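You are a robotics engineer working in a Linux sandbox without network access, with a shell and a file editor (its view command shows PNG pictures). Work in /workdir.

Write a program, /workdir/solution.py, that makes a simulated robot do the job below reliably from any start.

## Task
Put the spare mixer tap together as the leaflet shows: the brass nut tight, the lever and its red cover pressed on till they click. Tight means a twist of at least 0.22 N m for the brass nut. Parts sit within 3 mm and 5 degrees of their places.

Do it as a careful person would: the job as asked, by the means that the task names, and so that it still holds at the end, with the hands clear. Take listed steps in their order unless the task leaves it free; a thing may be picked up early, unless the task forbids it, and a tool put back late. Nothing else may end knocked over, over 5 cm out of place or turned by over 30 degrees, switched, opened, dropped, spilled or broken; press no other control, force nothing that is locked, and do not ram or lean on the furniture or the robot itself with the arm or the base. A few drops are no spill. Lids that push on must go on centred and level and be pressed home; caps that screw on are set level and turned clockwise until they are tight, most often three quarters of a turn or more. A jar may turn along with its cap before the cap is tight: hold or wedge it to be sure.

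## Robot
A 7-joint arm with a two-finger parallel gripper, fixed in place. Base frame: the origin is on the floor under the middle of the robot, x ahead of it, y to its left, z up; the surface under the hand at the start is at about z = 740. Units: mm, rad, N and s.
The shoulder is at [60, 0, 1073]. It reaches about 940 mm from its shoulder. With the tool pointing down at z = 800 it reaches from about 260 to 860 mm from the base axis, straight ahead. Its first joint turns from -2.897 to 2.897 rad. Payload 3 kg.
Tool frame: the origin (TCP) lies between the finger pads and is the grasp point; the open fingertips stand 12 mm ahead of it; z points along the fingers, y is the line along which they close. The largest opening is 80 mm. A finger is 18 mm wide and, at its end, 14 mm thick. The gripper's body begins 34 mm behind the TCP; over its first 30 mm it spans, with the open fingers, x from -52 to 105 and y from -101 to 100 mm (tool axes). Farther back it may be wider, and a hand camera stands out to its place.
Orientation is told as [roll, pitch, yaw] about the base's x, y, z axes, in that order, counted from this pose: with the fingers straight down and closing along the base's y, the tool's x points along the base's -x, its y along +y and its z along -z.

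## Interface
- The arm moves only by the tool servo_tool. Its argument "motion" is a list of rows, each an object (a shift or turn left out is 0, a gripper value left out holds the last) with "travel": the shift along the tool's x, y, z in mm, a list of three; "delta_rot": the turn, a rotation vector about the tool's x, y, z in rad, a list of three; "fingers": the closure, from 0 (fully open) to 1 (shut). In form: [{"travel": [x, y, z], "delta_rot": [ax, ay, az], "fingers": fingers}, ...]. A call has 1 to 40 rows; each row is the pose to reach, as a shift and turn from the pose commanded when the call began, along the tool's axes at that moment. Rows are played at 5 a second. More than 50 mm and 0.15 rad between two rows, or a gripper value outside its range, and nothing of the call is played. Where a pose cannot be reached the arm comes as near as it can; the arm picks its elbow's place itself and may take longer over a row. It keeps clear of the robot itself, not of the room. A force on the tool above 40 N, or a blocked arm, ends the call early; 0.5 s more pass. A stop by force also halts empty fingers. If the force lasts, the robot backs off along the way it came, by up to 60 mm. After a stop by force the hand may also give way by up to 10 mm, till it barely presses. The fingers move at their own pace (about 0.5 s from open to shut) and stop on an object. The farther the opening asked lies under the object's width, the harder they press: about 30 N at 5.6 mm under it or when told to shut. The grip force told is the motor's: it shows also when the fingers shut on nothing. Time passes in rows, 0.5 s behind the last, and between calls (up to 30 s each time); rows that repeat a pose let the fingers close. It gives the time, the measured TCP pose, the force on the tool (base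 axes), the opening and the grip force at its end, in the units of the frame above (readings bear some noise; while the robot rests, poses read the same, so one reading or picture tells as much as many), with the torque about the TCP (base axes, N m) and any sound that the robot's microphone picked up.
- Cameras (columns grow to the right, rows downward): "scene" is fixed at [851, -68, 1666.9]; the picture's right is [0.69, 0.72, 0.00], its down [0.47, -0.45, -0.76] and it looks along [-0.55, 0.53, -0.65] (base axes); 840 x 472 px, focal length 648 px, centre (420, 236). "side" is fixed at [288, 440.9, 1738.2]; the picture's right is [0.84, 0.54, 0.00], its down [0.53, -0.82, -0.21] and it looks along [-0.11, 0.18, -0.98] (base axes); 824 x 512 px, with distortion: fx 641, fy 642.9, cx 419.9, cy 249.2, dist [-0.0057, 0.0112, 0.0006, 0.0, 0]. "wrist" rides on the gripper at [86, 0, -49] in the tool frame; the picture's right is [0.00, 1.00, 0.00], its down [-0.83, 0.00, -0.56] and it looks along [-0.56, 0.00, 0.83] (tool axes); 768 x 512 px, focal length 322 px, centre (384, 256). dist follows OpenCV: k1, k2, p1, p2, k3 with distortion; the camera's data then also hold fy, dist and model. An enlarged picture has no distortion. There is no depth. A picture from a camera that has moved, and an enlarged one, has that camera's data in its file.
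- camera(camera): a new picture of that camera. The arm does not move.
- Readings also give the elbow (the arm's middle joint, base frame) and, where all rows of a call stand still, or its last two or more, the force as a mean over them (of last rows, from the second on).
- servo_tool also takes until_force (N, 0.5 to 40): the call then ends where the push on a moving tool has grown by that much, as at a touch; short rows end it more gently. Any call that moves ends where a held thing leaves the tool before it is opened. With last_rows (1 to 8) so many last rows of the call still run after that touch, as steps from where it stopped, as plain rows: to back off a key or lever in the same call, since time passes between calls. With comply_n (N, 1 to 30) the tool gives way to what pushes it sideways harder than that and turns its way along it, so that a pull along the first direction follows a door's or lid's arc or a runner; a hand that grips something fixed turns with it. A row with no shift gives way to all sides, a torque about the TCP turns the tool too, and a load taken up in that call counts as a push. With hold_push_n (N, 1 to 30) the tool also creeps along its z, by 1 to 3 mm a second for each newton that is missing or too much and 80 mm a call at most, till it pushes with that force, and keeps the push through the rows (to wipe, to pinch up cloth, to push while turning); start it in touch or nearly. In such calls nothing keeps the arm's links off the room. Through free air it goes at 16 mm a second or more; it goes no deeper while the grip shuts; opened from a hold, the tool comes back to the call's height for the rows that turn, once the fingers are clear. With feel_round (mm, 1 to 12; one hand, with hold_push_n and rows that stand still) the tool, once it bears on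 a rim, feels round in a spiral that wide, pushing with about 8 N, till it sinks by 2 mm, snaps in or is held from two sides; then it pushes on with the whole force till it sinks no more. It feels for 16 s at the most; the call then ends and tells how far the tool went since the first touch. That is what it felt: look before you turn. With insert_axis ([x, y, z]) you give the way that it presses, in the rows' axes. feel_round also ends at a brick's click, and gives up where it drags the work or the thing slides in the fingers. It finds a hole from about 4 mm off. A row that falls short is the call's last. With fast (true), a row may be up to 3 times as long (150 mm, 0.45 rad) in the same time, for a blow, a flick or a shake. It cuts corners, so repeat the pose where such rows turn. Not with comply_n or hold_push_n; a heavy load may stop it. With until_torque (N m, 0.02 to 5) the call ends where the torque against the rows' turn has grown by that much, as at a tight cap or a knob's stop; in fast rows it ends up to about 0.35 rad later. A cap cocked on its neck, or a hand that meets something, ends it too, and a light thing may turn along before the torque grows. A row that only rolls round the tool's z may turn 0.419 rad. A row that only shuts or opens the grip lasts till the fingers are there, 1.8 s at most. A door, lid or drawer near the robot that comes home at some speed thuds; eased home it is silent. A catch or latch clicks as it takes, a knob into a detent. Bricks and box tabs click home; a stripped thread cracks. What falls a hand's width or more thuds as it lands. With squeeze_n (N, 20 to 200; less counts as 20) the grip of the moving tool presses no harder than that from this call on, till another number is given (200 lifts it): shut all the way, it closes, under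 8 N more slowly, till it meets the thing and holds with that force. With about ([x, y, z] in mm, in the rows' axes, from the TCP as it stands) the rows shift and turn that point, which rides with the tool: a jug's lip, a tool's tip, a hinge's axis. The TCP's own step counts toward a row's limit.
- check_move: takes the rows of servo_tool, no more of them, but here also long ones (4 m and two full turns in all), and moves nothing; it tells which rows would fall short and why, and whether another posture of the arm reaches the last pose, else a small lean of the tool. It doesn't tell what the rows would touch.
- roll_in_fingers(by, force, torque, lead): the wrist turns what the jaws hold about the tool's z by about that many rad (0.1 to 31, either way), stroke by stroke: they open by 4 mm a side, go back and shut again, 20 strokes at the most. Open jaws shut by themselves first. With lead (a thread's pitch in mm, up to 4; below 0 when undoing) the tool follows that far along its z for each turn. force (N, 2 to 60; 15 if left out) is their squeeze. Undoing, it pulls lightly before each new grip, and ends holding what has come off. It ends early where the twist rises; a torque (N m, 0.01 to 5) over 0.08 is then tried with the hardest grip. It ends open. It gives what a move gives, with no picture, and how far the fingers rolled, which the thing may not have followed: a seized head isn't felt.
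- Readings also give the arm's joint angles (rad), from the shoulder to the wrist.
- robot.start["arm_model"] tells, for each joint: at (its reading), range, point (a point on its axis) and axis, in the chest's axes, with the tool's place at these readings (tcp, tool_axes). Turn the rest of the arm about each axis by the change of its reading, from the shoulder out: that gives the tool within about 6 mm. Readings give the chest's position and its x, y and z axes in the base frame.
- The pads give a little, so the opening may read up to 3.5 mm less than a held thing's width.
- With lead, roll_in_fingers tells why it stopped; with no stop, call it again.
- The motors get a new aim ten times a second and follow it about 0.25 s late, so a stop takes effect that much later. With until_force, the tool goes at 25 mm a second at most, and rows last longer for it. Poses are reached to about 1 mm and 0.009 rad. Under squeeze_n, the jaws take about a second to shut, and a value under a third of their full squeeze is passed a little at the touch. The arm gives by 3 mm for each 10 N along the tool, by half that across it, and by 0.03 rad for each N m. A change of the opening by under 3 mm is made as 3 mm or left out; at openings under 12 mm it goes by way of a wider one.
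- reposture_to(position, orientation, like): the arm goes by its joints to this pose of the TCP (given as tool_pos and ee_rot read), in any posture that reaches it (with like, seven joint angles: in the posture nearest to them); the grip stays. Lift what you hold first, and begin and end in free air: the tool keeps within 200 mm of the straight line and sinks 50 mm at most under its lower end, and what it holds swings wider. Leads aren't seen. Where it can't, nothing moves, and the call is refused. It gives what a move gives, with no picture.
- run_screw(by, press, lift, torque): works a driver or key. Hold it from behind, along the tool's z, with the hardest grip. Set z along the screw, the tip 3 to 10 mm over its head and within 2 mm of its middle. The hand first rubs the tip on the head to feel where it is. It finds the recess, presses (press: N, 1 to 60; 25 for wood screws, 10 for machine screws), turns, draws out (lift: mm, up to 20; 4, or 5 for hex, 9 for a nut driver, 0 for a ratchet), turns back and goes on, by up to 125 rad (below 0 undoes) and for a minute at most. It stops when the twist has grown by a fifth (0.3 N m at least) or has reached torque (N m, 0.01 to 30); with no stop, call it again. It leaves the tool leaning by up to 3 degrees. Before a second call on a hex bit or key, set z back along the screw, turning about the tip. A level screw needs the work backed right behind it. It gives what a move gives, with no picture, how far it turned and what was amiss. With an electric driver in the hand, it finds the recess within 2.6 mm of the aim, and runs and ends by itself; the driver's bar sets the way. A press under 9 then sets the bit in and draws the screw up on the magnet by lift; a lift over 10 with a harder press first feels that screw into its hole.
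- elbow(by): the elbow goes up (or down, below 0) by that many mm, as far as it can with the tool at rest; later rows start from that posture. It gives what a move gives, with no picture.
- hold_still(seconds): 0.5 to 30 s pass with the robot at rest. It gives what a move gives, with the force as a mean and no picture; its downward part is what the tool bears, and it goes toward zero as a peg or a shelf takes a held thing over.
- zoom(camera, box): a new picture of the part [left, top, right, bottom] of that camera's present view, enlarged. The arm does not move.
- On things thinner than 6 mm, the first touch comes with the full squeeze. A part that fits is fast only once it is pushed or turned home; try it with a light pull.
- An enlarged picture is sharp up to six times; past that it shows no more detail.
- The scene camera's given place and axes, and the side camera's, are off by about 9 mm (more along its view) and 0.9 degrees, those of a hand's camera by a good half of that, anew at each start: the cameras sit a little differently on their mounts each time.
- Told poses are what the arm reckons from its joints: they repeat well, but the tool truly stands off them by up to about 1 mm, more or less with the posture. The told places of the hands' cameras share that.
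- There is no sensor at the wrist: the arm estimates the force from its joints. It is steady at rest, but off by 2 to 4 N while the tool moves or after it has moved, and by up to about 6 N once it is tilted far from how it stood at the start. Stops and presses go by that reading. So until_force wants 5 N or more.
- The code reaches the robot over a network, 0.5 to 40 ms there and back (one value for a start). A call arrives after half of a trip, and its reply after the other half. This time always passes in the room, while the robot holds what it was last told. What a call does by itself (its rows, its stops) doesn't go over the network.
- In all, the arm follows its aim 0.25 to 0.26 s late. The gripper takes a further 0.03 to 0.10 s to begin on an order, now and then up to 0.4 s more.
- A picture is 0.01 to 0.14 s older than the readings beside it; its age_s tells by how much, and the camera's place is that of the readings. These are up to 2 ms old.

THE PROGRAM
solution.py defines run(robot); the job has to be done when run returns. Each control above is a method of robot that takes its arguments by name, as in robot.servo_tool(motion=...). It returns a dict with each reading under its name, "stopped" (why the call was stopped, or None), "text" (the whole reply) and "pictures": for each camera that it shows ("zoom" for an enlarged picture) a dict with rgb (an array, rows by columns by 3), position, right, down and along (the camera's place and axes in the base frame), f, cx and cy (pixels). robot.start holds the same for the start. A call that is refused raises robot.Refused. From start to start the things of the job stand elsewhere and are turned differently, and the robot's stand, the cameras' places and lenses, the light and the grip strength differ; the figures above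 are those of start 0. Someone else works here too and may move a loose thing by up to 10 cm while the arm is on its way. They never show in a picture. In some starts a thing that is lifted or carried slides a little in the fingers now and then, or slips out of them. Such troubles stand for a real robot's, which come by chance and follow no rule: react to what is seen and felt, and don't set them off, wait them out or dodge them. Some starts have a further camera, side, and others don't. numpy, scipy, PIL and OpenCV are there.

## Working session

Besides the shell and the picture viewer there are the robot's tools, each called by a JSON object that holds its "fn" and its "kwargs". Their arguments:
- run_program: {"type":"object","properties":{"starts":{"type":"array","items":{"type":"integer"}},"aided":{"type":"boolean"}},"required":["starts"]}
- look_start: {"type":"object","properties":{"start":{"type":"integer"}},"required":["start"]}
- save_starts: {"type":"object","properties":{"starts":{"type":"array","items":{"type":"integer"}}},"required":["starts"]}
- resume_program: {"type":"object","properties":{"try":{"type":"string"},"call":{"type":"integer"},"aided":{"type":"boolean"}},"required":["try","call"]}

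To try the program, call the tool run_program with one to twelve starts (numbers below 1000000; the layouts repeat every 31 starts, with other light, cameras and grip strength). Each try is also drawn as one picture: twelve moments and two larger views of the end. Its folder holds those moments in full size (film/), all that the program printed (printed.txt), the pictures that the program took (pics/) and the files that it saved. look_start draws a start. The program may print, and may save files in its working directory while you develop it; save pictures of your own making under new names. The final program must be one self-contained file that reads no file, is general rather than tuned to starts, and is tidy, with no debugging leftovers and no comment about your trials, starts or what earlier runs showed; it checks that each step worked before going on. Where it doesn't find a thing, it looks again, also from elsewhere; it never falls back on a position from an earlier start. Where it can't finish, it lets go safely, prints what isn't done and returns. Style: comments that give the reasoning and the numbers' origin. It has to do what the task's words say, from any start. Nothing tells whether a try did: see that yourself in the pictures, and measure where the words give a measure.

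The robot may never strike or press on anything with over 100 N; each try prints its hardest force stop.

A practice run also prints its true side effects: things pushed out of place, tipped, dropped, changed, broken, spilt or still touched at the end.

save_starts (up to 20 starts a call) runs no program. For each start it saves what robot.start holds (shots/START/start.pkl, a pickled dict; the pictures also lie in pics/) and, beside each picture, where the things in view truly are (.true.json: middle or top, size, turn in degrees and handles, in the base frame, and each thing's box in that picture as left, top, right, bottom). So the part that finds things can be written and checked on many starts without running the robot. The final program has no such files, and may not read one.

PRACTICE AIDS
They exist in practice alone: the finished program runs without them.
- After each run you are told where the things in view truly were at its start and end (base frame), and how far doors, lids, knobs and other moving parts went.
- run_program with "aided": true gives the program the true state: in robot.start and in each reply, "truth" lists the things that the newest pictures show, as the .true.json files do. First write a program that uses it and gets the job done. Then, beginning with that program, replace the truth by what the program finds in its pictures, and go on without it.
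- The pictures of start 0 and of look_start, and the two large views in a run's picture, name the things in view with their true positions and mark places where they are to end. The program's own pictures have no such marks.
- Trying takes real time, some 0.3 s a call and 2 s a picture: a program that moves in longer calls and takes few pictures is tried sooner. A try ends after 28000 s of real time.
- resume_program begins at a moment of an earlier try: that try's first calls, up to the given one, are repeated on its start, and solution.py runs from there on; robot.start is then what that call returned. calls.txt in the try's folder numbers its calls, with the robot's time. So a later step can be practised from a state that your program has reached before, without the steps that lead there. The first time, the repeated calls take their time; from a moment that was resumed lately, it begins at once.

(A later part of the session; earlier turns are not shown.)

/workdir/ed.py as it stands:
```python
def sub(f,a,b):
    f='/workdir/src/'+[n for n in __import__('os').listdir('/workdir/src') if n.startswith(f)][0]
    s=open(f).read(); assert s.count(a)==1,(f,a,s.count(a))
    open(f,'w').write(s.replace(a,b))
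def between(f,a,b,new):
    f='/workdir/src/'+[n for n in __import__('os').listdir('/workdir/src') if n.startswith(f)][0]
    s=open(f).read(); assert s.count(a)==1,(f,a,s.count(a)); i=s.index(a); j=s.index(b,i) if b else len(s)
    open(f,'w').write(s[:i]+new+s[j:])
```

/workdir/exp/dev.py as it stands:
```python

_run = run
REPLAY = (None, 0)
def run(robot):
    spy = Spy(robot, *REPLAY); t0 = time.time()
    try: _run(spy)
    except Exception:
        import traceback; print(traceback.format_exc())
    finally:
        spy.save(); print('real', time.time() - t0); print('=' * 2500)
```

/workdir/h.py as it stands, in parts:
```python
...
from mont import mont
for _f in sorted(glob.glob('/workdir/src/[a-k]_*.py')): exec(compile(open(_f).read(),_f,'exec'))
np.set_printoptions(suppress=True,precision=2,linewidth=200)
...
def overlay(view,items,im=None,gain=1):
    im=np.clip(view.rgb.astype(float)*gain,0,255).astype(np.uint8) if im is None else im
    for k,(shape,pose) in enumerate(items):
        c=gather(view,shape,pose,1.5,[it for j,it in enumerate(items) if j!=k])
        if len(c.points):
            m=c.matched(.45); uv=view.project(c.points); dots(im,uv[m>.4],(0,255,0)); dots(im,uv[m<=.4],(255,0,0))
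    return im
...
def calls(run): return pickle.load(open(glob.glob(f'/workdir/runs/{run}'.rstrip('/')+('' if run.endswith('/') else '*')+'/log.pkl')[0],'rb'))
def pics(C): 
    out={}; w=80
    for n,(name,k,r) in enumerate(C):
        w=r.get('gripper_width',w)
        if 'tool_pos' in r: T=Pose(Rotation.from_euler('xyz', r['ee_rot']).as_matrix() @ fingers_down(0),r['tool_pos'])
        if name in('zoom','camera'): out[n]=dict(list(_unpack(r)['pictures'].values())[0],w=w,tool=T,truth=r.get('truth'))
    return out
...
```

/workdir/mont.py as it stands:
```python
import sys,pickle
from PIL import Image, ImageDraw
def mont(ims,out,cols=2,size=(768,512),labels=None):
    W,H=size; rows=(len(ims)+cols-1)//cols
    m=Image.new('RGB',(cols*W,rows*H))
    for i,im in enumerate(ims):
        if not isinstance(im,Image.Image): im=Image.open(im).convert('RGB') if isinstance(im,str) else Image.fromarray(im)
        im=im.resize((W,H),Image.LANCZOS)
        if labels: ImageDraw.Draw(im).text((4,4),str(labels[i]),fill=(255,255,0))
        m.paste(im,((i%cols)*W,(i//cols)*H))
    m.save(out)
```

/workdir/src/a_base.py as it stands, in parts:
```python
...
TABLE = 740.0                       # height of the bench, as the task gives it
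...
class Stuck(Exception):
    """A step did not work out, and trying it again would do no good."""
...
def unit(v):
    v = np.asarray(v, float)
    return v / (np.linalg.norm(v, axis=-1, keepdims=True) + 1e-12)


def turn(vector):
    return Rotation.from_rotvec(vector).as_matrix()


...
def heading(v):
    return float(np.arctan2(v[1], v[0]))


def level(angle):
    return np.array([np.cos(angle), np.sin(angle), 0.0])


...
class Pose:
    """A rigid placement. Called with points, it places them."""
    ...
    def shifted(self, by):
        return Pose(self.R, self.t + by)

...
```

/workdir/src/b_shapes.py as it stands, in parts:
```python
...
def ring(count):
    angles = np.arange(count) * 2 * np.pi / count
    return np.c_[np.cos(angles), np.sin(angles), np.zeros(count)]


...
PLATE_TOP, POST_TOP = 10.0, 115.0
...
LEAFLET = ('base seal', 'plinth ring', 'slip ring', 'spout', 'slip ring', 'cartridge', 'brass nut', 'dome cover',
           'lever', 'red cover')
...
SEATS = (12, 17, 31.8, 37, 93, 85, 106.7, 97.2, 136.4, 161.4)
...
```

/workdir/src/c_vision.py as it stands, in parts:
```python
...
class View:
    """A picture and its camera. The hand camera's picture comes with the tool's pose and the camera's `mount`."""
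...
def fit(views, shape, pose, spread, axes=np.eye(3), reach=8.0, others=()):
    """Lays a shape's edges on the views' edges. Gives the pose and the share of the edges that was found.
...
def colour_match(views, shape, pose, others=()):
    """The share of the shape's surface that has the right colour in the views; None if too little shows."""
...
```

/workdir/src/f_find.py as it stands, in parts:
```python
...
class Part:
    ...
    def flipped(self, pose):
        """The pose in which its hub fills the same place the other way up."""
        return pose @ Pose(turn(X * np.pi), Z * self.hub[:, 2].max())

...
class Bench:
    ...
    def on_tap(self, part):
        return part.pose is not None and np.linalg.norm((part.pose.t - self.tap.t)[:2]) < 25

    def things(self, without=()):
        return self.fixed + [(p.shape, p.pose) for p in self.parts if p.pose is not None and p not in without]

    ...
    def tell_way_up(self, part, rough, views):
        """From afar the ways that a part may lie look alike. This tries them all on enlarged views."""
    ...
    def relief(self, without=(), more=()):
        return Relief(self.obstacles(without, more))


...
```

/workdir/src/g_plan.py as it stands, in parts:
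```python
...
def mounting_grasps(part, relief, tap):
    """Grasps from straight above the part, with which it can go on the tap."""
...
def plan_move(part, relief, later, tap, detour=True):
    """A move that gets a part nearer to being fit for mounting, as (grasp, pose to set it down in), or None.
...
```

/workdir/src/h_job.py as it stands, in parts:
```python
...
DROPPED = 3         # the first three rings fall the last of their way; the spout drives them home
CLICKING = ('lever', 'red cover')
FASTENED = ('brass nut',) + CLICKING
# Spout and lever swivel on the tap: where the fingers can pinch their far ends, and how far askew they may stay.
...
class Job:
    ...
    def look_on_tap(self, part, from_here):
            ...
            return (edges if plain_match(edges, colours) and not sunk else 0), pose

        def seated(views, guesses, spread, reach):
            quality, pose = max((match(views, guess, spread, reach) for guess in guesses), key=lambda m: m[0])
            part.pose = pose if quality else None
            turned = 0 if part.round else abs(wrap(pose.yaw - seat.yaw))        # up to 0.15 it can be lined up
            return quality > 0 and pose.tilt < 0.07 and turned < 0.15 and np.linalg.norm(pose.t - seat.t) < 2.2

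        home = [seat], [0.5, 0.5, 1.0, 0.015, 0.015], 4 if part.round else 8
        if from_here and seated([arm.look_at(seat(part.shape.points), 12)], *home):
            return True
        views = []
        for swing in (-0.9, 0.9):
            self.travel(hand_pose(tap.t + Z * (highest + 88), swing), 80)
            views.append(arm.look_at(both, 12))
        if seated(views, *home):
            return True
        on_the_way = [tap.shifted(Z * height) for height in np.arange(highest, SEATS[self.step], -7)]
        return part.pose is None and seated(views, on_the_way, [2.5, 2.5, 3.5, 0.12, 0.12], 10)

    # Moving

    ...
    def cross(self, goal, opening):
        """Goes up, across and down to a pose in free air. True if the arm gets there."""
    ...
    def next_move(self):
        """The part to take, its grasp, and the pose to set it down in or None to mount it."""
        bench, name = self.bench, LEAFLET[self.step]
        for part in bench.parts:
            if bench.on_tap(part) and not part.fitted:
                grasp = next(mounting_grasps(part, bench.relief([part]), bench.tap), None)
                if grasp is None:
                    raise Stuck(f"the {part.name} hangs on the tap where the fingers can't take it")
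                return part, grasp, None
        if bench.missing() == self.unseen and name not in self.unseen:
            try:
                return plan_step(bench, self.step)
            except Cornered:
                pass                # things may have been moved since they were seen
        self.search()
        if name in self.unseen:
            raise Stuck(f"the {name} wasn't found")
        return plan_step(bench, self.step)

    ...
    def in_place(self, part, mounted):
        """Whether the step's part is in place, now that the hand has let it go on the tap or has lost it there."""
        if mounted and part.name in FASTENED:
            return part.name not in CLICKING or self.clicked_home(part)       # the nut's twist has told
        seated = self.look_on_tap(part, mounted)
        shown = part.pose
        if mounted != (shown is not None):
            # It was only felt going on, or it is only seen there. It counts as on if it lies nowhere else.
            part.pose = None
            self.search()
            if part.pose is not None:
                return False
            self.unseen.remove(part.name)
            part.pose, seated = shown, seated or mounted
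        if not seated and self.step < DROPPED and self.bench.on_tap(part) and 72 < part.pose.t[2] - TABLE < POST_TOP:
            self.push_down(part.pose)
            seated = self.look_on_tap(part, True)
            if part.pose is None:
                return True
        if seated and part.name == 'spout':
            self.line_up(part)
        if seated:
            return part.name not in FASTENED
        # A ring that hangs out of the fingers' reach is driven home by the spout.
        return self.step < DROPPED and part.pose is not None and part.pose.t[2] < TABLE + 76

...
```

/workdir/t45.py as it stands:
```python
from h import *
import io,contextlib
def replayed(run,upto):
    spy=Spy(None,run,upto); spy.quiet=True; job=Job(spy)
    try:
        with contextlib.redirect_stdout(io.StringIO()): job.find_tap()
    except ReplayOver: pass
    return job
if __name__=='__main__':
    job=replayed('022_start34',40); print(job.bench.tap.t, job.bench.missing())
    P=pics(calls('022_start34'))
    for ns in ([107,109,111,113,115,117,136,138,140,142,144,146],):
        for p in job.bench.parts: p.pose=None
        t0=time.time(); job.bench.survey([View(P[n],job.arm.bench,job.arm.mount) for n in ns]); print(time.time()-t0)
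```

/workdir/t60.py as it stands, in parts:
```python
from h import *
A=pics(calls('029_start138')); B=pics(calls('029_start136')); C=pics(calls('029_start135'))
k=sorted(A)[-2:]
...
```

```bash
cd /workdir && export OMP_NUM_THREADS=1 && python - <<'E'
import sys; sys.path.insert(0,'/workdir')
from ed import *
sub('h','''        home = [seat], [0.5, 0.5, 1.0, 0.015, 0.015], 4 if part.round else 8
''','''        ways_up = [seat, part.flipped(seat)] if part.name == 'spout' else [seat]     # its hub fits either way
        home = ways_up, [0.5, 0.5, 1.0, 0.015, 0.015], 4 if part.round else 8
''')
sub('h','''        on_the_way = [tap.shifted(Z * height) for height in np.arange(highest, SEATS[self.step], -7)]
''','''        on_the_way = [tap.shifted(Z * height) for height in np.arange(highest, SEATS[self.step], -7)]
        if part.name in RINGS:      # a ring may also hang askew on the post's rim
            on_the_way += [Pose(turn(0.7 * way), tap.t + Z * (POST_TOP - 2)) for way in ring(8)]
''')
sub('h','''        if not seated and self.step < DROPPED and self.bench.on_tap(part) and 72 < part.pose.t[2] - TABLE < POST_TOP:
''','''        cocked = not seated and self.step < DROPPED and self.bench.on_tap(part) and part.pose.tilt < 0.35
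        if cocked and 72 < part.pose.t[2] - TABLE < POST_TOP:
''')
sub('h','''                grasp = next(mounting_grasps(part, bench.relief([part]), bench.tap), None)
                if grasp is None:
                    raise Stuck(f"the {part.name} hangs on the tap where the fingers can't take it")
                return part, grasp, None
''','''                relief = bench.relief([part])
                grasp = next(mounting_grasps(part, relief, bench.tap), None)
                plan = (grasp, None) if grasp else plan_move(part, relief, relief, bench.tap)
                if plan is None:
                    raise Stuck(f"the {part.name} hangs on the tap where the fingers can't take it")
                return (part, *plan)
''')
sub('h',"CLICKING = ('lever', 'red cover')\n","RINGS = LEAFLET[:DROPPED]\nCLICKING = ('lever', 'red cover')\n")
E
cat > t66.py <<'E'
from t45 import *
import h
def surveyed(run,ns):
    job=replayed(run,40); P=pics(calls(run)); return job,P
job=replayed('029_start136',40); P=pics(calls('029_start136')); B=job.bench
part=B.parts[3]; V=[View(P[n],job.arm.bench,job.arm.mount) for n in (170,172)]
for yaw in np.arange(-3.14,3.14,.1):
    pass
rough=Pose(turn(Z*heading([45,49.5]))@turn(Y*-0.18),[-45,454.5,746]); B.tell_way_up(part,rough,V)
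job=replayed('029_start135',40); P=pics(calls('029_start135')); B=job.bench
part=B.parts[1]
for rims in ((1,2,3),(0,1,2,3)):
  part.shape.solids[0].rims=rims
  for ns in ((69,71),(88,90)):
    V=[View(P[n],job.arm.bench,job.arm.mount) for n in ns]
    ax=unit([.9,.43,0]); R=turn(np.cross(ax,Z)*.45)@turn(X*np.pi)
    B.tell_way_up(part,Pose(R,[617.2,339.3,763]),V)
  v=View(P[40],job.arm.bench,job.arm.mount); print('upright',fit([v],part.shape,Pose(t=[795.7,195.6,740]),[4,4,.4,0,0,0],reach=10)[1])
job=replayed('029_start138',40); P=pics(calls('029_start138')); B=job.bench; part=B.parts[0]; tap=B.tap
for ns in ((109,111),(118,120)):
    V=[View(P[n],job.arm.bench,job.arm.mount) for n in ns]; res=[]
    for way in ring(8):
        pose,e=fit(V,part.shape,Pose(turn(0.7*way),tap.t+Z*(POST_TOP-2)),[2.5,2.5,3.5,.12,.12,0],tap.R,10,B.things([part])); res.append((e,pose)); print('  ',round(e,2),pose.t-tap.t,round(pose.tilt,2))
    part.pose=max(res,key=lambda r:r[0])[1]; rel=B.relief([part]); m=plan_move(part,rel,rel,tap); print(m and (m[0].tool.t,(part.pose@m[0].tool).t-tap.t,m[1].t,m[1].tilt))
E
python t66.py 2>&1 | cut -c1-260
```

```text
WAYS spout [(0, 0.4, 2.96, [-101.0, 409.0, 769.0]), (0, 0.39, 0.18, [-94.0, 410.0, 800.0]), (0, 0.28, 0.06, [-97.0, 403.0, 786.0]), (0, 0.22, 0.28, [-91.0, 396.0, 801.0])]
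WAYS plinth ring [(1, 0.41, 2.64, [620.0, 340.0, 758.0]), (1, 0.28, 2.85, [623.0, 339.0, 750.0]), (1, 0.27, 0.72, [618.0, 340.0, 759.0]), (0, 0.33, 1.35, [615.0, 338.0, 770.0])]
WAYS plinth ring [(1, 0.4, 2.55, [620.0, 340.0, 759.0]), (1, 0.38, 0.68, [618.0, 339.0, 762.0]), (1, 0.29, 2.84, [623.0, 339.0, 750.0]), (0, 0.35, 0.1, [625.0, 343.0, 750.0])]
upright 0.8242672517534948
WAYS plinth ring [(1, 0.39, 2.57, [620.0, 341.0, 758.0]), (1, 0.36, 0.68, [618.0, 339.0, 762.0]), (1, 0.28, 2.81, [623.0, 340.0, 750.0]), (0, 0.33, 0.09, [625.0, 344.0, 750.0])]
WAYS plinth ring [(1, 0.43, 2.53, [620.0, 340.0, 760.0]), (1, 0.28, 2.81, [623.0, 339.0, 751.0]), (0, 0.37, 0.69, [618.0, 339.0, 762.0]), (0, 0.33, 1.4, [616.0, 339.0, 770.0])]
upright 0.8189155383139467
   0.38 [  0.74   1.39 103.51] 0.62
   0.35 [ -0.74   1.53 106.2 ] 0.76
   0.38 [ -1.75   1.6  107.4 ] 0.68
   0.51 [ -1.03   1.77 109.69] 0.57
   0.92 [ -0.41   2.37 110.1 ] 0.59
   0.54 [  0.13   2.03 110.01] 0.64
   0.56 [ -0.21   1.65 109.54] 0.49
   0.39 [ -0.06   0.02 108.24] 0.73
(array([23.4 , -5.4 , 16.37]), array([ 20.73,   6.67, 129.57]), array([ 455.42, -272.11,  743.36]), 2.0000333891527342e-06)
   0.34 [ -1.9    4.62 108.47] 0.72
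   0.33 [ -1.22   2.84 110.98] 0.72
   0.36 [ -1.89   1.93 105.28] 0.72
   0.35 [ -1.64   2.35 106.76] 0.84
   0.89 [ -1.59   4.01 109.26] 0.73
   0.72 [ -1.13   2.91 107.85] 0.65
   0.48 [ -1.39   2.19 106.61] 0.48
   0.36 [  0.24  -0.21 103.69] 0.71
(array([ -3.97, -23.68,  16.37]), array([-12.36,  -3.77, 135.1 ]), array([ 455.13, -273.16,  751.58]), 0.4500000000023233)
```

```bash
cd /workdir && export OMP_NUM_THREADS=1 && cat > t67.py <<'E'
from t45 import *
import h
h.VERBOSE=True
ims=[]
job=replayed('029_start136',40); P=pics(calls('029_start136')); B=job.bench
part=B.parts[3]; V=[View(P[n],job.arm.bench,job.arm.mount) for n in (170,172)]
rough=Pose(turn(Z*heading([45,49.5]))@turn(Y*-0.18),[-45,454.5,746])
pose,e=fit(V,part.shape,part.flipped(rough),[4, 4, 2.5, 0.13, 0.13, 0.15], np.eye(3), 10); print(e,pose.t,pose.tilt,colour_match(V,part.shape,pose),colour_match(V,part.shape,pose,B.things([part])))
ims+=[overlay(v,[(part.shape,pose)]) for v in V]
job=replayed('029_start135',40); P=pics(calls('029_start135')); B=job.bench
part=B.parts[1]; part.shape.solids[0].rims=(0,1,2,3); V=[View(P[n],job.arm.bench,job.arm.mount) for n in (69,71)]
rng=np.random.default_rng(0); res=[]
for k in range(60):
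    R=turn(level(rng.uniform(0,6.28))*rng.uniform(.2,.9))@turn(X*np.pi*(k%2)); c=np.array([617,339,765])+rng.normal(0,2,3)
    pose,e=fit(V,part.shape,Pose(R,c-R@part.shape.middle),[4, 4, 2.5, 0.13, 0.13, 0.15], np.eye(3), 10); res.append((e,pose))
res.sort(key=lambda r:-r[0])
for e,pose in res[:8]: print(round(e,2),pose(part.shape.middle),round(pose.tilt,2),colour_match(V,part.shape,pose))
ims+=[overlay(v,[(part.shape,res[0][1])]) for v in V]
mont(ims,'pics/m67.png',2,(768,512))
E
python t67.py
```

```text
0.1388132285198488 [-47.54 450.02 801.19] 2.9927756657009836 0.10426589846611023 0.10426589846611023
0.72 [617.37 339.88 763.65] 2.31 0.9517284631729126
0.71 [617.43 339.59 764.11] 2.31 0.9370118379592896
0.69 [617.19 339.57 764.75] 2.32 0.9641577005386353
0.69 [617.09 339.76 764.36] 2.31 0.9574334621429443
0.69 [617.04 339.8  764.37] 2.31 0.9572324752807617
0.68 [616.94 339.53 765.14] 2.3 0.9890977740287781
0.48 [615.85 338.95 764.79] 2.47 0.8765759468078613
0.43 [614.76 338.49 766.49] 2.71 0.8332571983337402
```

View /workdir/pics/m67.png

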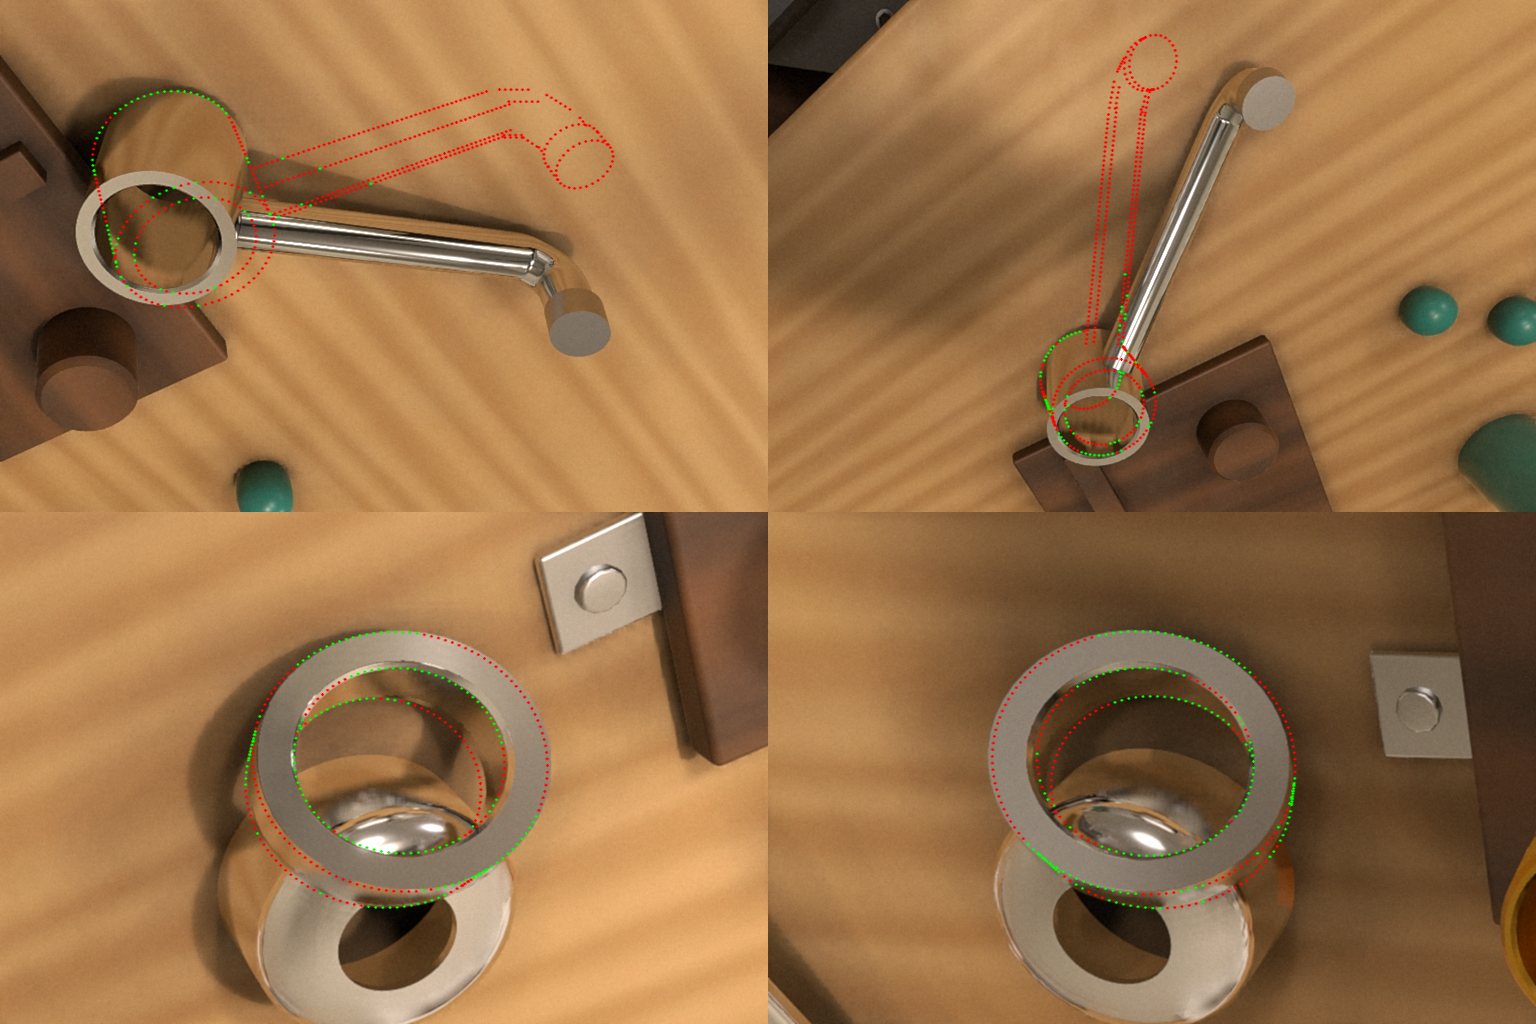

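```bash
cd /workdir && ls && wc -l src/*.py exp/spy.py exp/dev.py exp/stress.py && cat mk.sh && cat ed.py
```

```text
bak
cal.pkl
data.pkl
dev.py
ed.py
exp
h.py
he0.npy
he9.npy
lg.sh
m8.pkl
mk.sh
mkcal.py
mkdata.py
mont.py
pics
refine.py
runs
shots
solution.py
src
start0
t1.py
t10.py
t11.py
t12.py
t13.py
t14.py
t15.py
t16.py
t17.py
t18.py
t19.py
t2.py
t20.py
t21.py
t22.py
t23.py
t24.py
t25.py
t26.py
t27.py
t28.py
t29.py
t3.py
t30.py
t31.py
t32.py
t33.py
t34.py
t35.py
t36.py
t37.py
t38.py
t39.py
t4.py
t40.py
t41.py
t42.py
t43.py
t44.py
t45.py
t46.py
t47.py
t48.py
t49.py
t5.py
t50.py
t51.py
t52.py
t53.py
t54.py
t55.py
t56.py
t57.py
t58.py
t59.py
t6.py
t60.py
t61.py
t62.py
t63.py
t64.py
t65.py
t66.py
t67.py
t7.py
t8.py
t9.py
tab.py
   123 src/a_base.py
   250 src/b_shapes.py
   296 src/c_vision.py
    24 src/d_find0.py
   171 src/e_arm.py
   352 src/f_find.py
   299 src/g_plan.py
   556 src/h_job.py
    41 exp/spy.py
    10 exp/dev.py
    23 exp/stress.py
  2145 total
cat src/[a-h]_*.py exp/spy.py exp/dev.py > solution.py; python -c "import ast;ast.parse(open('solution.py').read())"
def sub(f,a,b):
    f='/workdir/src/'+[n for n in __import__('os').listdir('/workdir/src') if n.startswith(f)][0]
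    s=open(f).read(); assert s.count(a)==1,(f,a,s.count(a))
    open(f,'w').write(s.replace(a,b))
def between(f,a,b,new):
    f='/workdir/src/'+[n for n in __import__('os').listdir('/workdir/src') if n.startswith(f)][0]
    s=open(f).read(); assert s.count(a)==1,(f,a,s.count(a)); i=s.index(a); j=s.index(b,i) if b else len(s)
    open(f,'w').write(s[:i]+new+s[j:])
```

```bash
cd /workdir && cat src/a_base.py src/b_shapes.py
```

```text
"""Puts the spare mixer tap together as its leaflet shows.

All measuring is done with the hand camera. Colours tell roughly where a part is; the edges of a model of
the part then tell its pose to a fraction of a millimetre. Lengths are in mm, angles in rad, forces in N.
"""
import copy
import functools
import heapq
import itertools
from collections import namedtuple

import cv2
import numpy as np
from scipy.ndimage import gaussian_filter1d, maximum_filter
from scipy.spatial import cKDTree
from scipy.spatial.transform import Rotation
from scipy.stats import norm, qmc

TABLE = 740.0                       # height of the bench, as the task gives it
X, Y, Z = np.eye(3)


class Trouble(Exception):
    """A step did not work out; the text says what."""


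class Stuck(Exception):
    """A step did not work out, and trying it again would do no good."""


class Cornered(Exception):
    """The hand finds no way to take the part, given as the argument, where it lies."""


# ---------------------------------------------------------------------------------------------- geometry

def unit(v):
    v = np.asarray(v, float)
    return v / (np.linalg.norm(v, axis=-1, keepdims=True) + 1e-12)


def turn(vector):
    return Rotation.from_rotvec(vector).as_matrix()


def turn_of(matrix):
    return Rotation.from_matrix(matrix).as_rotvec()


def heading(v):
    return float(np.arctan2(v[1], v[0]))


def level(angle):
    return np.array([np.cos(angle), np.sin(angle), 0.0])


def wrap(angle):
    return (angle + np.pi) % (2 * np.pi) - np.pi


def angle_between(a, b):
    return float(np.arccos(np.clip(unit(a) @ unit(b), -1, 1)))


def turn_onto(a, b):
    """The smallest turn that takes direction a to direction b."""
    axis = np.cross(a, b)
    if np.linalg.norm(axis) < 1e-9:
        axis = np.cross(a, X if abs(unit(a)[0]) < 0.9 else Y)
    return turn(unit(axis) * angle_between(a, b))


def ramp(value, low, high):
    return np.clip((value - low) / (high - low), 0, 1)


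class Pose:
    """A rigid placement. Called with points, it places them."""

    def __init__(self, R=np.eye(3), t=(0, 0, 0)):
        self.R, self.t = np.array(R, float), np.array(t, float)

    def __call__(self, points):
        return np.asarray(points, float) @ self.R.T + self.t

    def __matmul__(self, other):
        return Pose(self.R @ other.R, self(other.t))

    def inv(self):
        return Pose(self.R.T, -self.t @ self.R)

    def shifted(self, by):
        return Pose(self.R, self.t + by)

    def at_height(self, height):
        return Pose(self.R, (*self.t[:2], height))

    def twisted(self, twist):
        """Shifted by twist[:3] and turned about its own origin by twist[3:]."""
        return Pose(turn(twist[3:6]) @ self.R, self.t + twist[:3])

    @property
    def axis(self):
        return self.R[:, 2]

    @property
    def tilt(self):
        return angle_between(self.axis, Z)

    @property
    def yaw(self):
        return heading(self.R[:, 0])


def standing(place, yaw=0.0):
    return Pose(turn(Z * yaw), place)


def fingers_down(yaw):
    """Tool axes with the fingers straight down; the hand camera then looks along the heading `yaw`."""
    return turn(Z * yaw) @ np.diag([-1.0, 1.0, -1.0])


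# ------------------------------------------------------------------------------------------------ shapes

class Turned:
    """A solid of revolution.

    `outline` runs (radius, height) from the bottom outward, up and back in. `rims` are the indices of the
    corners that show as a crisp circle.
    """
    CELL = 0.25

    def __init__(self, outline, stuff, rims=(), at=(0, 0, 0), axis=Z):
        self.outline, self.stuff, self.rims = np.array(outline, float), stuff, rims
        self.frame = Pose(turn_onto(Z, axis), at)
        self.low = self.outline[:, 1].min()
        cells = (self.outline - [0, self.low]) / self.CELL
        self.section = np.zeros(np.ceil(cells.max(0)[::-1]).astype(int) + 2, np.uint8)
        cv2.fillPoly(self.section, [np.round(cells).astype(np.int32)], 1)
        self.section = cv2.erode(self.section, None)        # so that a grazing line of sight passes

    def faces(self):
        """Each piece of the outline with its outward normal, as (radial, axial)."""
        for a, b in zip(self.outline, np.roll(self.outline, -1, 0)):
            if a[0] + b[0] > 0:
                yield a, b, unit([b[1] - a[1], a[0] - b[0]])

    def holds(self, points):
        q = self.frame.inv()(points)
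        col = np.round(np.hypot(q[..., 0], q[..., 1]) / self.CELL).astype(int)
        row = np.round((q[..., 2] - self.low) / self.CELL).astype(int)
        rows, cols = self.section.shape
        return (row >= 0) & (self.section[np.clip(row, 0, rows - 1), np.minimum(col, cols - 1)] > 0)

    def skin(self, step):
        points, normals = [], []
        for a, b, n in self.faces():
            count = max(1, round(np.linalg.norm(b - a) / step))
            for r, h in a + np.outer((np.arange(count) + 0.5) / count, b - a):
                out = ring(max(6, round(2 * np.pi * r / step)))
                points.append(r * out + h * Z)
                normals.append(n[0] * out + n[1] * Z)
        return self.frame(np.vstack(points)), np.vstack(normals) @ self.frame.R.T

    def edges(self, eye, up, step):
        """Points on the edges that a camera at `eye` may see, and the edges' directions there."""
        eye, up = self.frame.inv()(eye), up @ self.frame.R
        points, along = [np.zeros((0, 3))], [np.zeros((0, 3))]
        for r, h in self.outline[list(self.rims)]:
            out = ring(max(16, round(2 * np.pi * r / step)))
            points.append(r * out + h * Z)
            along.append(np.cross(Z, out))
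        for a, b, n in self.faces():
            length = np.linalg.norm(b - a)
            if n[0] < 0.9 or length < 4:
                continue
            out = ring(360)
            normals = n[0] * out + n[1] * Z
            to_eye = unit(eye - (a[0] + b[0]) / 2 * out - (a[1] + b[1]) / 2 * Z)
            facing = (normals * to_eye).sum(1)
            lines = np.sign(facing) != np.sign(np.roll(facing, 1))
            if self.stuff == 'chrome':
                # Chrome mirrors the bench below the horizon and the room above it. That border is sharper
                # than the outline. The bench's edge lies about 0.1 rad under the true horizon.
                rise = (2 * facing[:, None] * normals - to_eye) @ up + 0.1
                lines |= (np.sign(rise) != np.sign(np.roll(rise, 1))) & (facing > 0.25) & (abs(up[2]) < 0.6)
            count = max(2, round(length / step))
            profile = a + np.outer((np.arange(count) + 0.5) / count, b - a)
            for o in out[lines]:
                points.append(np.outer(profile[:, 0], o) + np.outer(profile[:, 1], Z))
                along.append(np.tile(unit((b - a)[0] * o + (b - a)[1] * Z), (count, 1)))
        return self.frame(np.vstack(points)), np.vstack(along) @ self.frame.R.T


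class Block:
    """A box between two corners. Of its edges only those round its top are taken as crisp."""

    def __init__(self, low, high, stuff, frame=Pose(), rounding=0.0):
        self.half = (np.array(high, float) - low) / 2
        self.frame = frame @ Pose(t=np.array(low) + self.half)
        self.stuff, self.rounding = stuff, rounding

    def holds(self, points):
        return (abs(self.frame.inv()(points)) < self.half - 0.3 * self.rounding).all(-1)

    def distance(self, points):
        beyond = abs(self.frame.inv()(points)) - self.half
        return np.linalg.norm(np.maximum(beyond, 0), axis=-1) + np.minimum(beyond.max(-1), 0)

    def skin(self, step):
        points, normals = [], []
        for k, side in itertools.product(range(3), (-1, 1)):
            ticks = [np.linspace(-h, h, max(2, round(2 * h / step) + 1)) for h in self.half]
            ticks[k] = [side * self.half[k]]
            points.append(np.stack(np.meshgrid(*ticks), -1).reshape(-1, 3))
            normals.append(np.tile(side * np.eye(3)[k], (len(points[-1]), 1)))
        return self.frame(np.vstack(points)), np.vstack(normals) @ self.frame.R.T

    def edges(self, eye, up, step):
        corners = (self.half - 0.3 * self.rounding) * [[-1, -1, 1], [1, -1, 1], [1, 1, 1], [-1, 1, 1]]
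        return Lines(self.frame(np.stack([corners, np.roll(corners, -1, 0)], 1))).edges(eye, up, step)


class Lines:
    """Straight edges without a body."""

    def __init__(self, ends):
        self.ends = np.array(ends, float)

    def holds(self, points):
        return np.zeros(points.shape[:-1], bool)

    def edges(self, eye, up, step):
        points, along = [], []
        for a, b in self.ends:
            count = max(2, round(np.linalg.norm(b - a) / step))
            points.append(a + np.outer((np.arange(count) + 0.5) / count, b - a))
            along.append(np.tile(unit(b - a), (count, 1)))
        return np.vstack(points), np.vstack(along)


def ring(count):
    angles = np.arange(count) * 2 * np.pi / count
    return np.c_[np.cos(angles), np.sin(angles), np.zeros(count)]


def rod(start, end, radius, stuff):
    span = np.array(end, float) - start
    length = np.linalg.norm(span)
    return Turned([(0, 0), (radius, 0), (radius, length), (0, length)], stuff, at=start, axis=span)


def washer(inner, outer, height, stuff):
    return Turned([(inner, 0), (outer, 0), (outer, height), (inner, height)], stuff, rims=(0, 1, 2, 3))


class Shape:
    """A rigid thing made of solids, with points spread over its surface."""
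    SIGHT = np.r_[0.9:12:0.9, 12:60:2.4, 60:160:5]       # where a line of sight is tested for cover

    def __init__(self, *solids, step=3.0):
        self.solids = solids
        bodies = [s for s in solids if not isinstance(s, Lines)]
        skins = [s.skin(step) for s in bodies]
        points, normals = (np.vstack(v) for v in zip(*skins))
        stuff = np.concatenate([[s.stuff] * len(p) for s, (p, _) in zip(bodies, skins)])
        bare = ~self.holds(points + 0.8 * normals)
        self.points, self.normals, self.stuff = points[bare], normals[bare], stuff[bare]
        self.middle, self.size = (self.points.min(0) + self.points.max(0)) / 2, np.ptp(self.points, axis=0)

    def holds(self, points):
        return np.any([s.holds(points) for s in self.solids], 0)

    def hides(self, points, eye):
        return self.holds(points[:, None] + unit(eye - points)[:, None] * self.SIGHT[:, None]).any(1)

    def edges(self, eye, up, step):
        points, along = (np.vstack(v) for v in zip(*[s.edges(eye, up, step) for s in self.solids]))
        seen = ~self.hides(points, eye)
        return points[seen], along[seen]


# The kit's sizes were measured with the hand camera. Each part's origin is the middle of its bottom face,
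# z is up as it sits in the tap, and the spout's pipe and the lever's handle point along -x.
PLATE_TOP, POST_TOP = 10.0, 115.0
BODY = Shape(
    Turned([(0, PLATE_TOP), (20.55, PLATE_TOP), (20.55, 100), (20.55, 113.8), (17.85, 114), (17.85, 85), (0, 85)],
           'brass', rims=(2, 3, 4)),
    Block((-50, -50, 0), (50, 50, 10.6), 'dark', rounding=0.5),
    Block((-72, -12.2, 0), (-49.5, 12.2, 1.7), 'chrome'), Block((49.5, -12.2, 0), (72, 12.2, 1.7), 'chrome'), step=4.0)

SHAPES = {
    'base seal': Shape(washer(21.3, 28.45, 5, 'black')),
    'plinth ring': Shape(Turned([(21.3, 0), (29.8, 0), (28.1, 13.7), (21.3, 13.7)], 'chrome', rims=(1, 2, 3))),
    'slip ring': Shape(washer(21.1, 28.1, 5, 'white')),
    'spout': Shape(
        Turned([(21.1, 0), (27.5, 0), (27.5, 55), (21.1, 55)], 'chrome', rims=(0, 1, 2, 3)),
        rod((-26, 0, 26), (-143, 0, 76.5), 9.8, 'chrome'), rod((-143, 0, 76.5), (-158, 0, 76), 9.8, 'chrome'),
        rod((-158, 0, 76), (-164, 0, 63), 9.8, 'chrome'), rod((-164, 0, 63), (-164, 0, 50), 9.8, 'chrome'),
        Turned([(0, 40), (11.5, 40), (11.5, 51), (0, 51)], 'chrome', rims=(1, 2), at=(-164, 0, 0))),
    'cartridge': Shape(
        Turned([(0, 0), (16.5, 0), (17.4, 0.9), (17.4, 33.7), (0, 33.7)], 'blue', rims=(2, 3)),
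        Turned([(0, 33.7), (11.55, 33.7), (11.55, 48.8), (10.5, 49.8), (0, 49.8)], 'white', rims=(1, 2)),
        Turned([(0, 49.8), (4.5, 49.8), (4.5, 66.8), (3.5, 67.8), (0, 67.8)], 'white', rims=(1, 3)), step=2.0),
    'brass nut': Shape(Turned([(21, 0), (24.85, 0), (24.85, 16), (24.2, 16.8), (12.25, 16.8), (12.25, 11.6),
                               (21, 11.6)], 'brass', rims=(0, 1, 3, 4, 5))),
    'dome cover': Shape(Turned([(26.5, 0), (28.7, 0), (28.7, 24), (27.3, 29), (24, 33), (18.5, 35.3), (12.7, 36.1),
                                (12.7, 33.8), (22, 31), (26.5, 24)], 'chrome', rims=(0, 1, 6))),
    'lever': Shape(
        Turned([(0, 0), (22, 0), (21, 22), (18, 25), (0, 25)], 'chrome', rims=(1, 2, 3)),
        Turned([(0, 25), (3.8, 25), (3.8, 30), (2.8, 31), (0, 31)], 'brass', rims=(3,)),
        Block((-80, -8.9, -6.5), (0, 8.9, 0), 'chrome', Pose(turn(Y * 0.18), (-18, 0, 20.8)), rounding=2.0), step=2.5),
    'red cover': Shape(Turned([(0, 7), (4.1, 7), (4.1, 0.5), (4.8, 0), (8.9, 0), (8.9, 9.8), (6, 13), (0, 13)], 'red',
                              rims=(2, 4, 5, 6)), step=2.0),
}

LEAFLET = ('base seal', 'plinth ring', 'slip ring', 'spout', 'slip ring', 'cartridge', 'brass nut', 'dome cover',
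           'lever', 'red cover')

# A place to grip: a cylinder by its middle, axis, half length and width. `offset` shifts it along the fingers'
# line, to take a ring by its wall. The rubber seal is only taken that way, as it goes oval in a grip across it.
Hold = namedtuple('Hold', 'middle axis half width offset', defaults=(0.0,))

# How a part goes on: it is taken by its first hold with the TCP at one of `heights` over its bottom. Its bottom
# is then `over` the bench when it clears the tap, meets what guides it at `entry`, and is let go at `release`.
Recipe = namedtuple('Recipe', 'holds heights over entry release')
RECIPES = {
    'base seal': Recipe([Hold(Z * 2.5, Z, 2.5, 9, 23.9)], (14,), POST_TOP, POST_TOP, 110),
    # The hand's face lies 34 behind the TCP, so a ring can be carried only some 40 down the post.
    'plinth ring': Recipe([Hold(Z * 7, Z, 7, 58.5), Hold(Z * 7, Z, 7, 10, 24.1)], (14.5,), POST_TOP, POST_TOP, 72),
    'slip ring': Recipe([Hold(Z * 2.5, Z, 2.5, 56.2), Hold(Z * 2.5, Z, 2.5, 9, 23.6)], (9.5, 12.8), POST_TOP, POST_TOP, 77),
    'spout': Recipe([Hold(Z * 27.5, Z, 27.5, 55), Hold(np.array([-62, 0, 41.5]), unit([-117, 0, 50.5]), 24, 19.6)],
                    (48,), POST_TOP, POST_TOP, 36),
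    'cartridge': Recipe([Hold(Z * 42, Z, 8, 23.1), Hold(Z * 17, Z, 16, 34.8)], (48,), POST_TOP, POST_TOP, 83),
    'brass nut': Recipe([Hold(Z * 8, Z, 8, 49.7)], (16,), 153, 124, 107),
    'dome cover': Recipe([Hold(Z * 12, Z, 12, 57.4)], (26,), 153, 124, 94),
    'lever': Recipe([Hold(Z * 11, Z, 11, 43), Hold(Z * 28, Z, 3, 7.6)], (18,), 153, 153, 130),
    'red cover': Recipe([Hold(Z * 5, Z, 5, 17.8)], (14,), 167, 167, 157),
}
# Where each part's bottom ends up over the bench, in the leaflet's order: the sum of the heights below it.
SEATS = (12, 17, 31.8, 37, 93, 85, 106.7, 97.2, 136.4, 161.4)

# What else stands on the bench. The rings start on the board's rail, the spout at times on its two pegs.
BOARD_TOP, RAIL_TOP = 12.0, 20.0
BOARD = Shape(Block((-85, -135, 0), (85, 135, BOARD_TOP), 'dark'), Block((37, -120, BOARD_TOP), (53, 120, RAIL_TOP), 'dark'),
              Turned([(0, 12), (19, 12), (19, 52), (0, 52)], 'dark', rims=(2,), at=(-45, -90, 0)),
              Turned([(0, 12), (9, 12), (9, 52), (0, 52)], 'dark', rims=(2,), at=(-45, 74, 0)), step=5.0)
POT = Shape(Turned([(0, 0), (27.5, 0), (27.5, 95), (25, 95), (25, 4), (0, 4)], 'teal', rims=(1, 2, 3)), step=5.0)
KNOB = Shape(Turned([(0, 0), (7, 2), (12, 9), (12, 16), (7, 23), (0, 25)], 'teal'), step=4.0)


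def finger_edges(opening):
    """The crisp edges of both fingers as the hand camera sees them, in the tool frame."""
    ends = np.array([[(7.6, 1.5, 10.1), (7.6, 13, 10.1)],         # outline of the tip
                     [(8.4, 9.3, -5), (7.7, 9.6, 8.5)],           # black pad against white finger
                     [(-8.7, 0.8, -5.7), (-8.7, 7.3, -5.7)],      # far edge of the pad's back
                     [(-8.7, -0.1, -5), (-8.7, -0.1, 0)],               # far edge of the pad's face
                     [(-7.5, 8.05, -5.9), (7, 8.05, -5.9)]])        # pad's back against the finger
    ends = ends + [0, opening / 2, 0]
    return Lines(np.vstack([ends, ends * [1, -1, 1]]))


def finger_blocks(opening):
    """Pads and shanks of both fingers in the tool frame: 18 wide, 14 thick, ending 12 past the TCP."""
    blocks = []
    for side in (1, -1):
        for inner, outer, half, back, front in ((0, 14.5, 9, -7, 12), (8, 26, 10.5, -36, -7)):
            y = sorted(side * (opening / 2 + np.array([inner, outer])))
            blocks.append(Block((-half, y[0], back), (half, y[1], front), 'black'))
    return blocks
```

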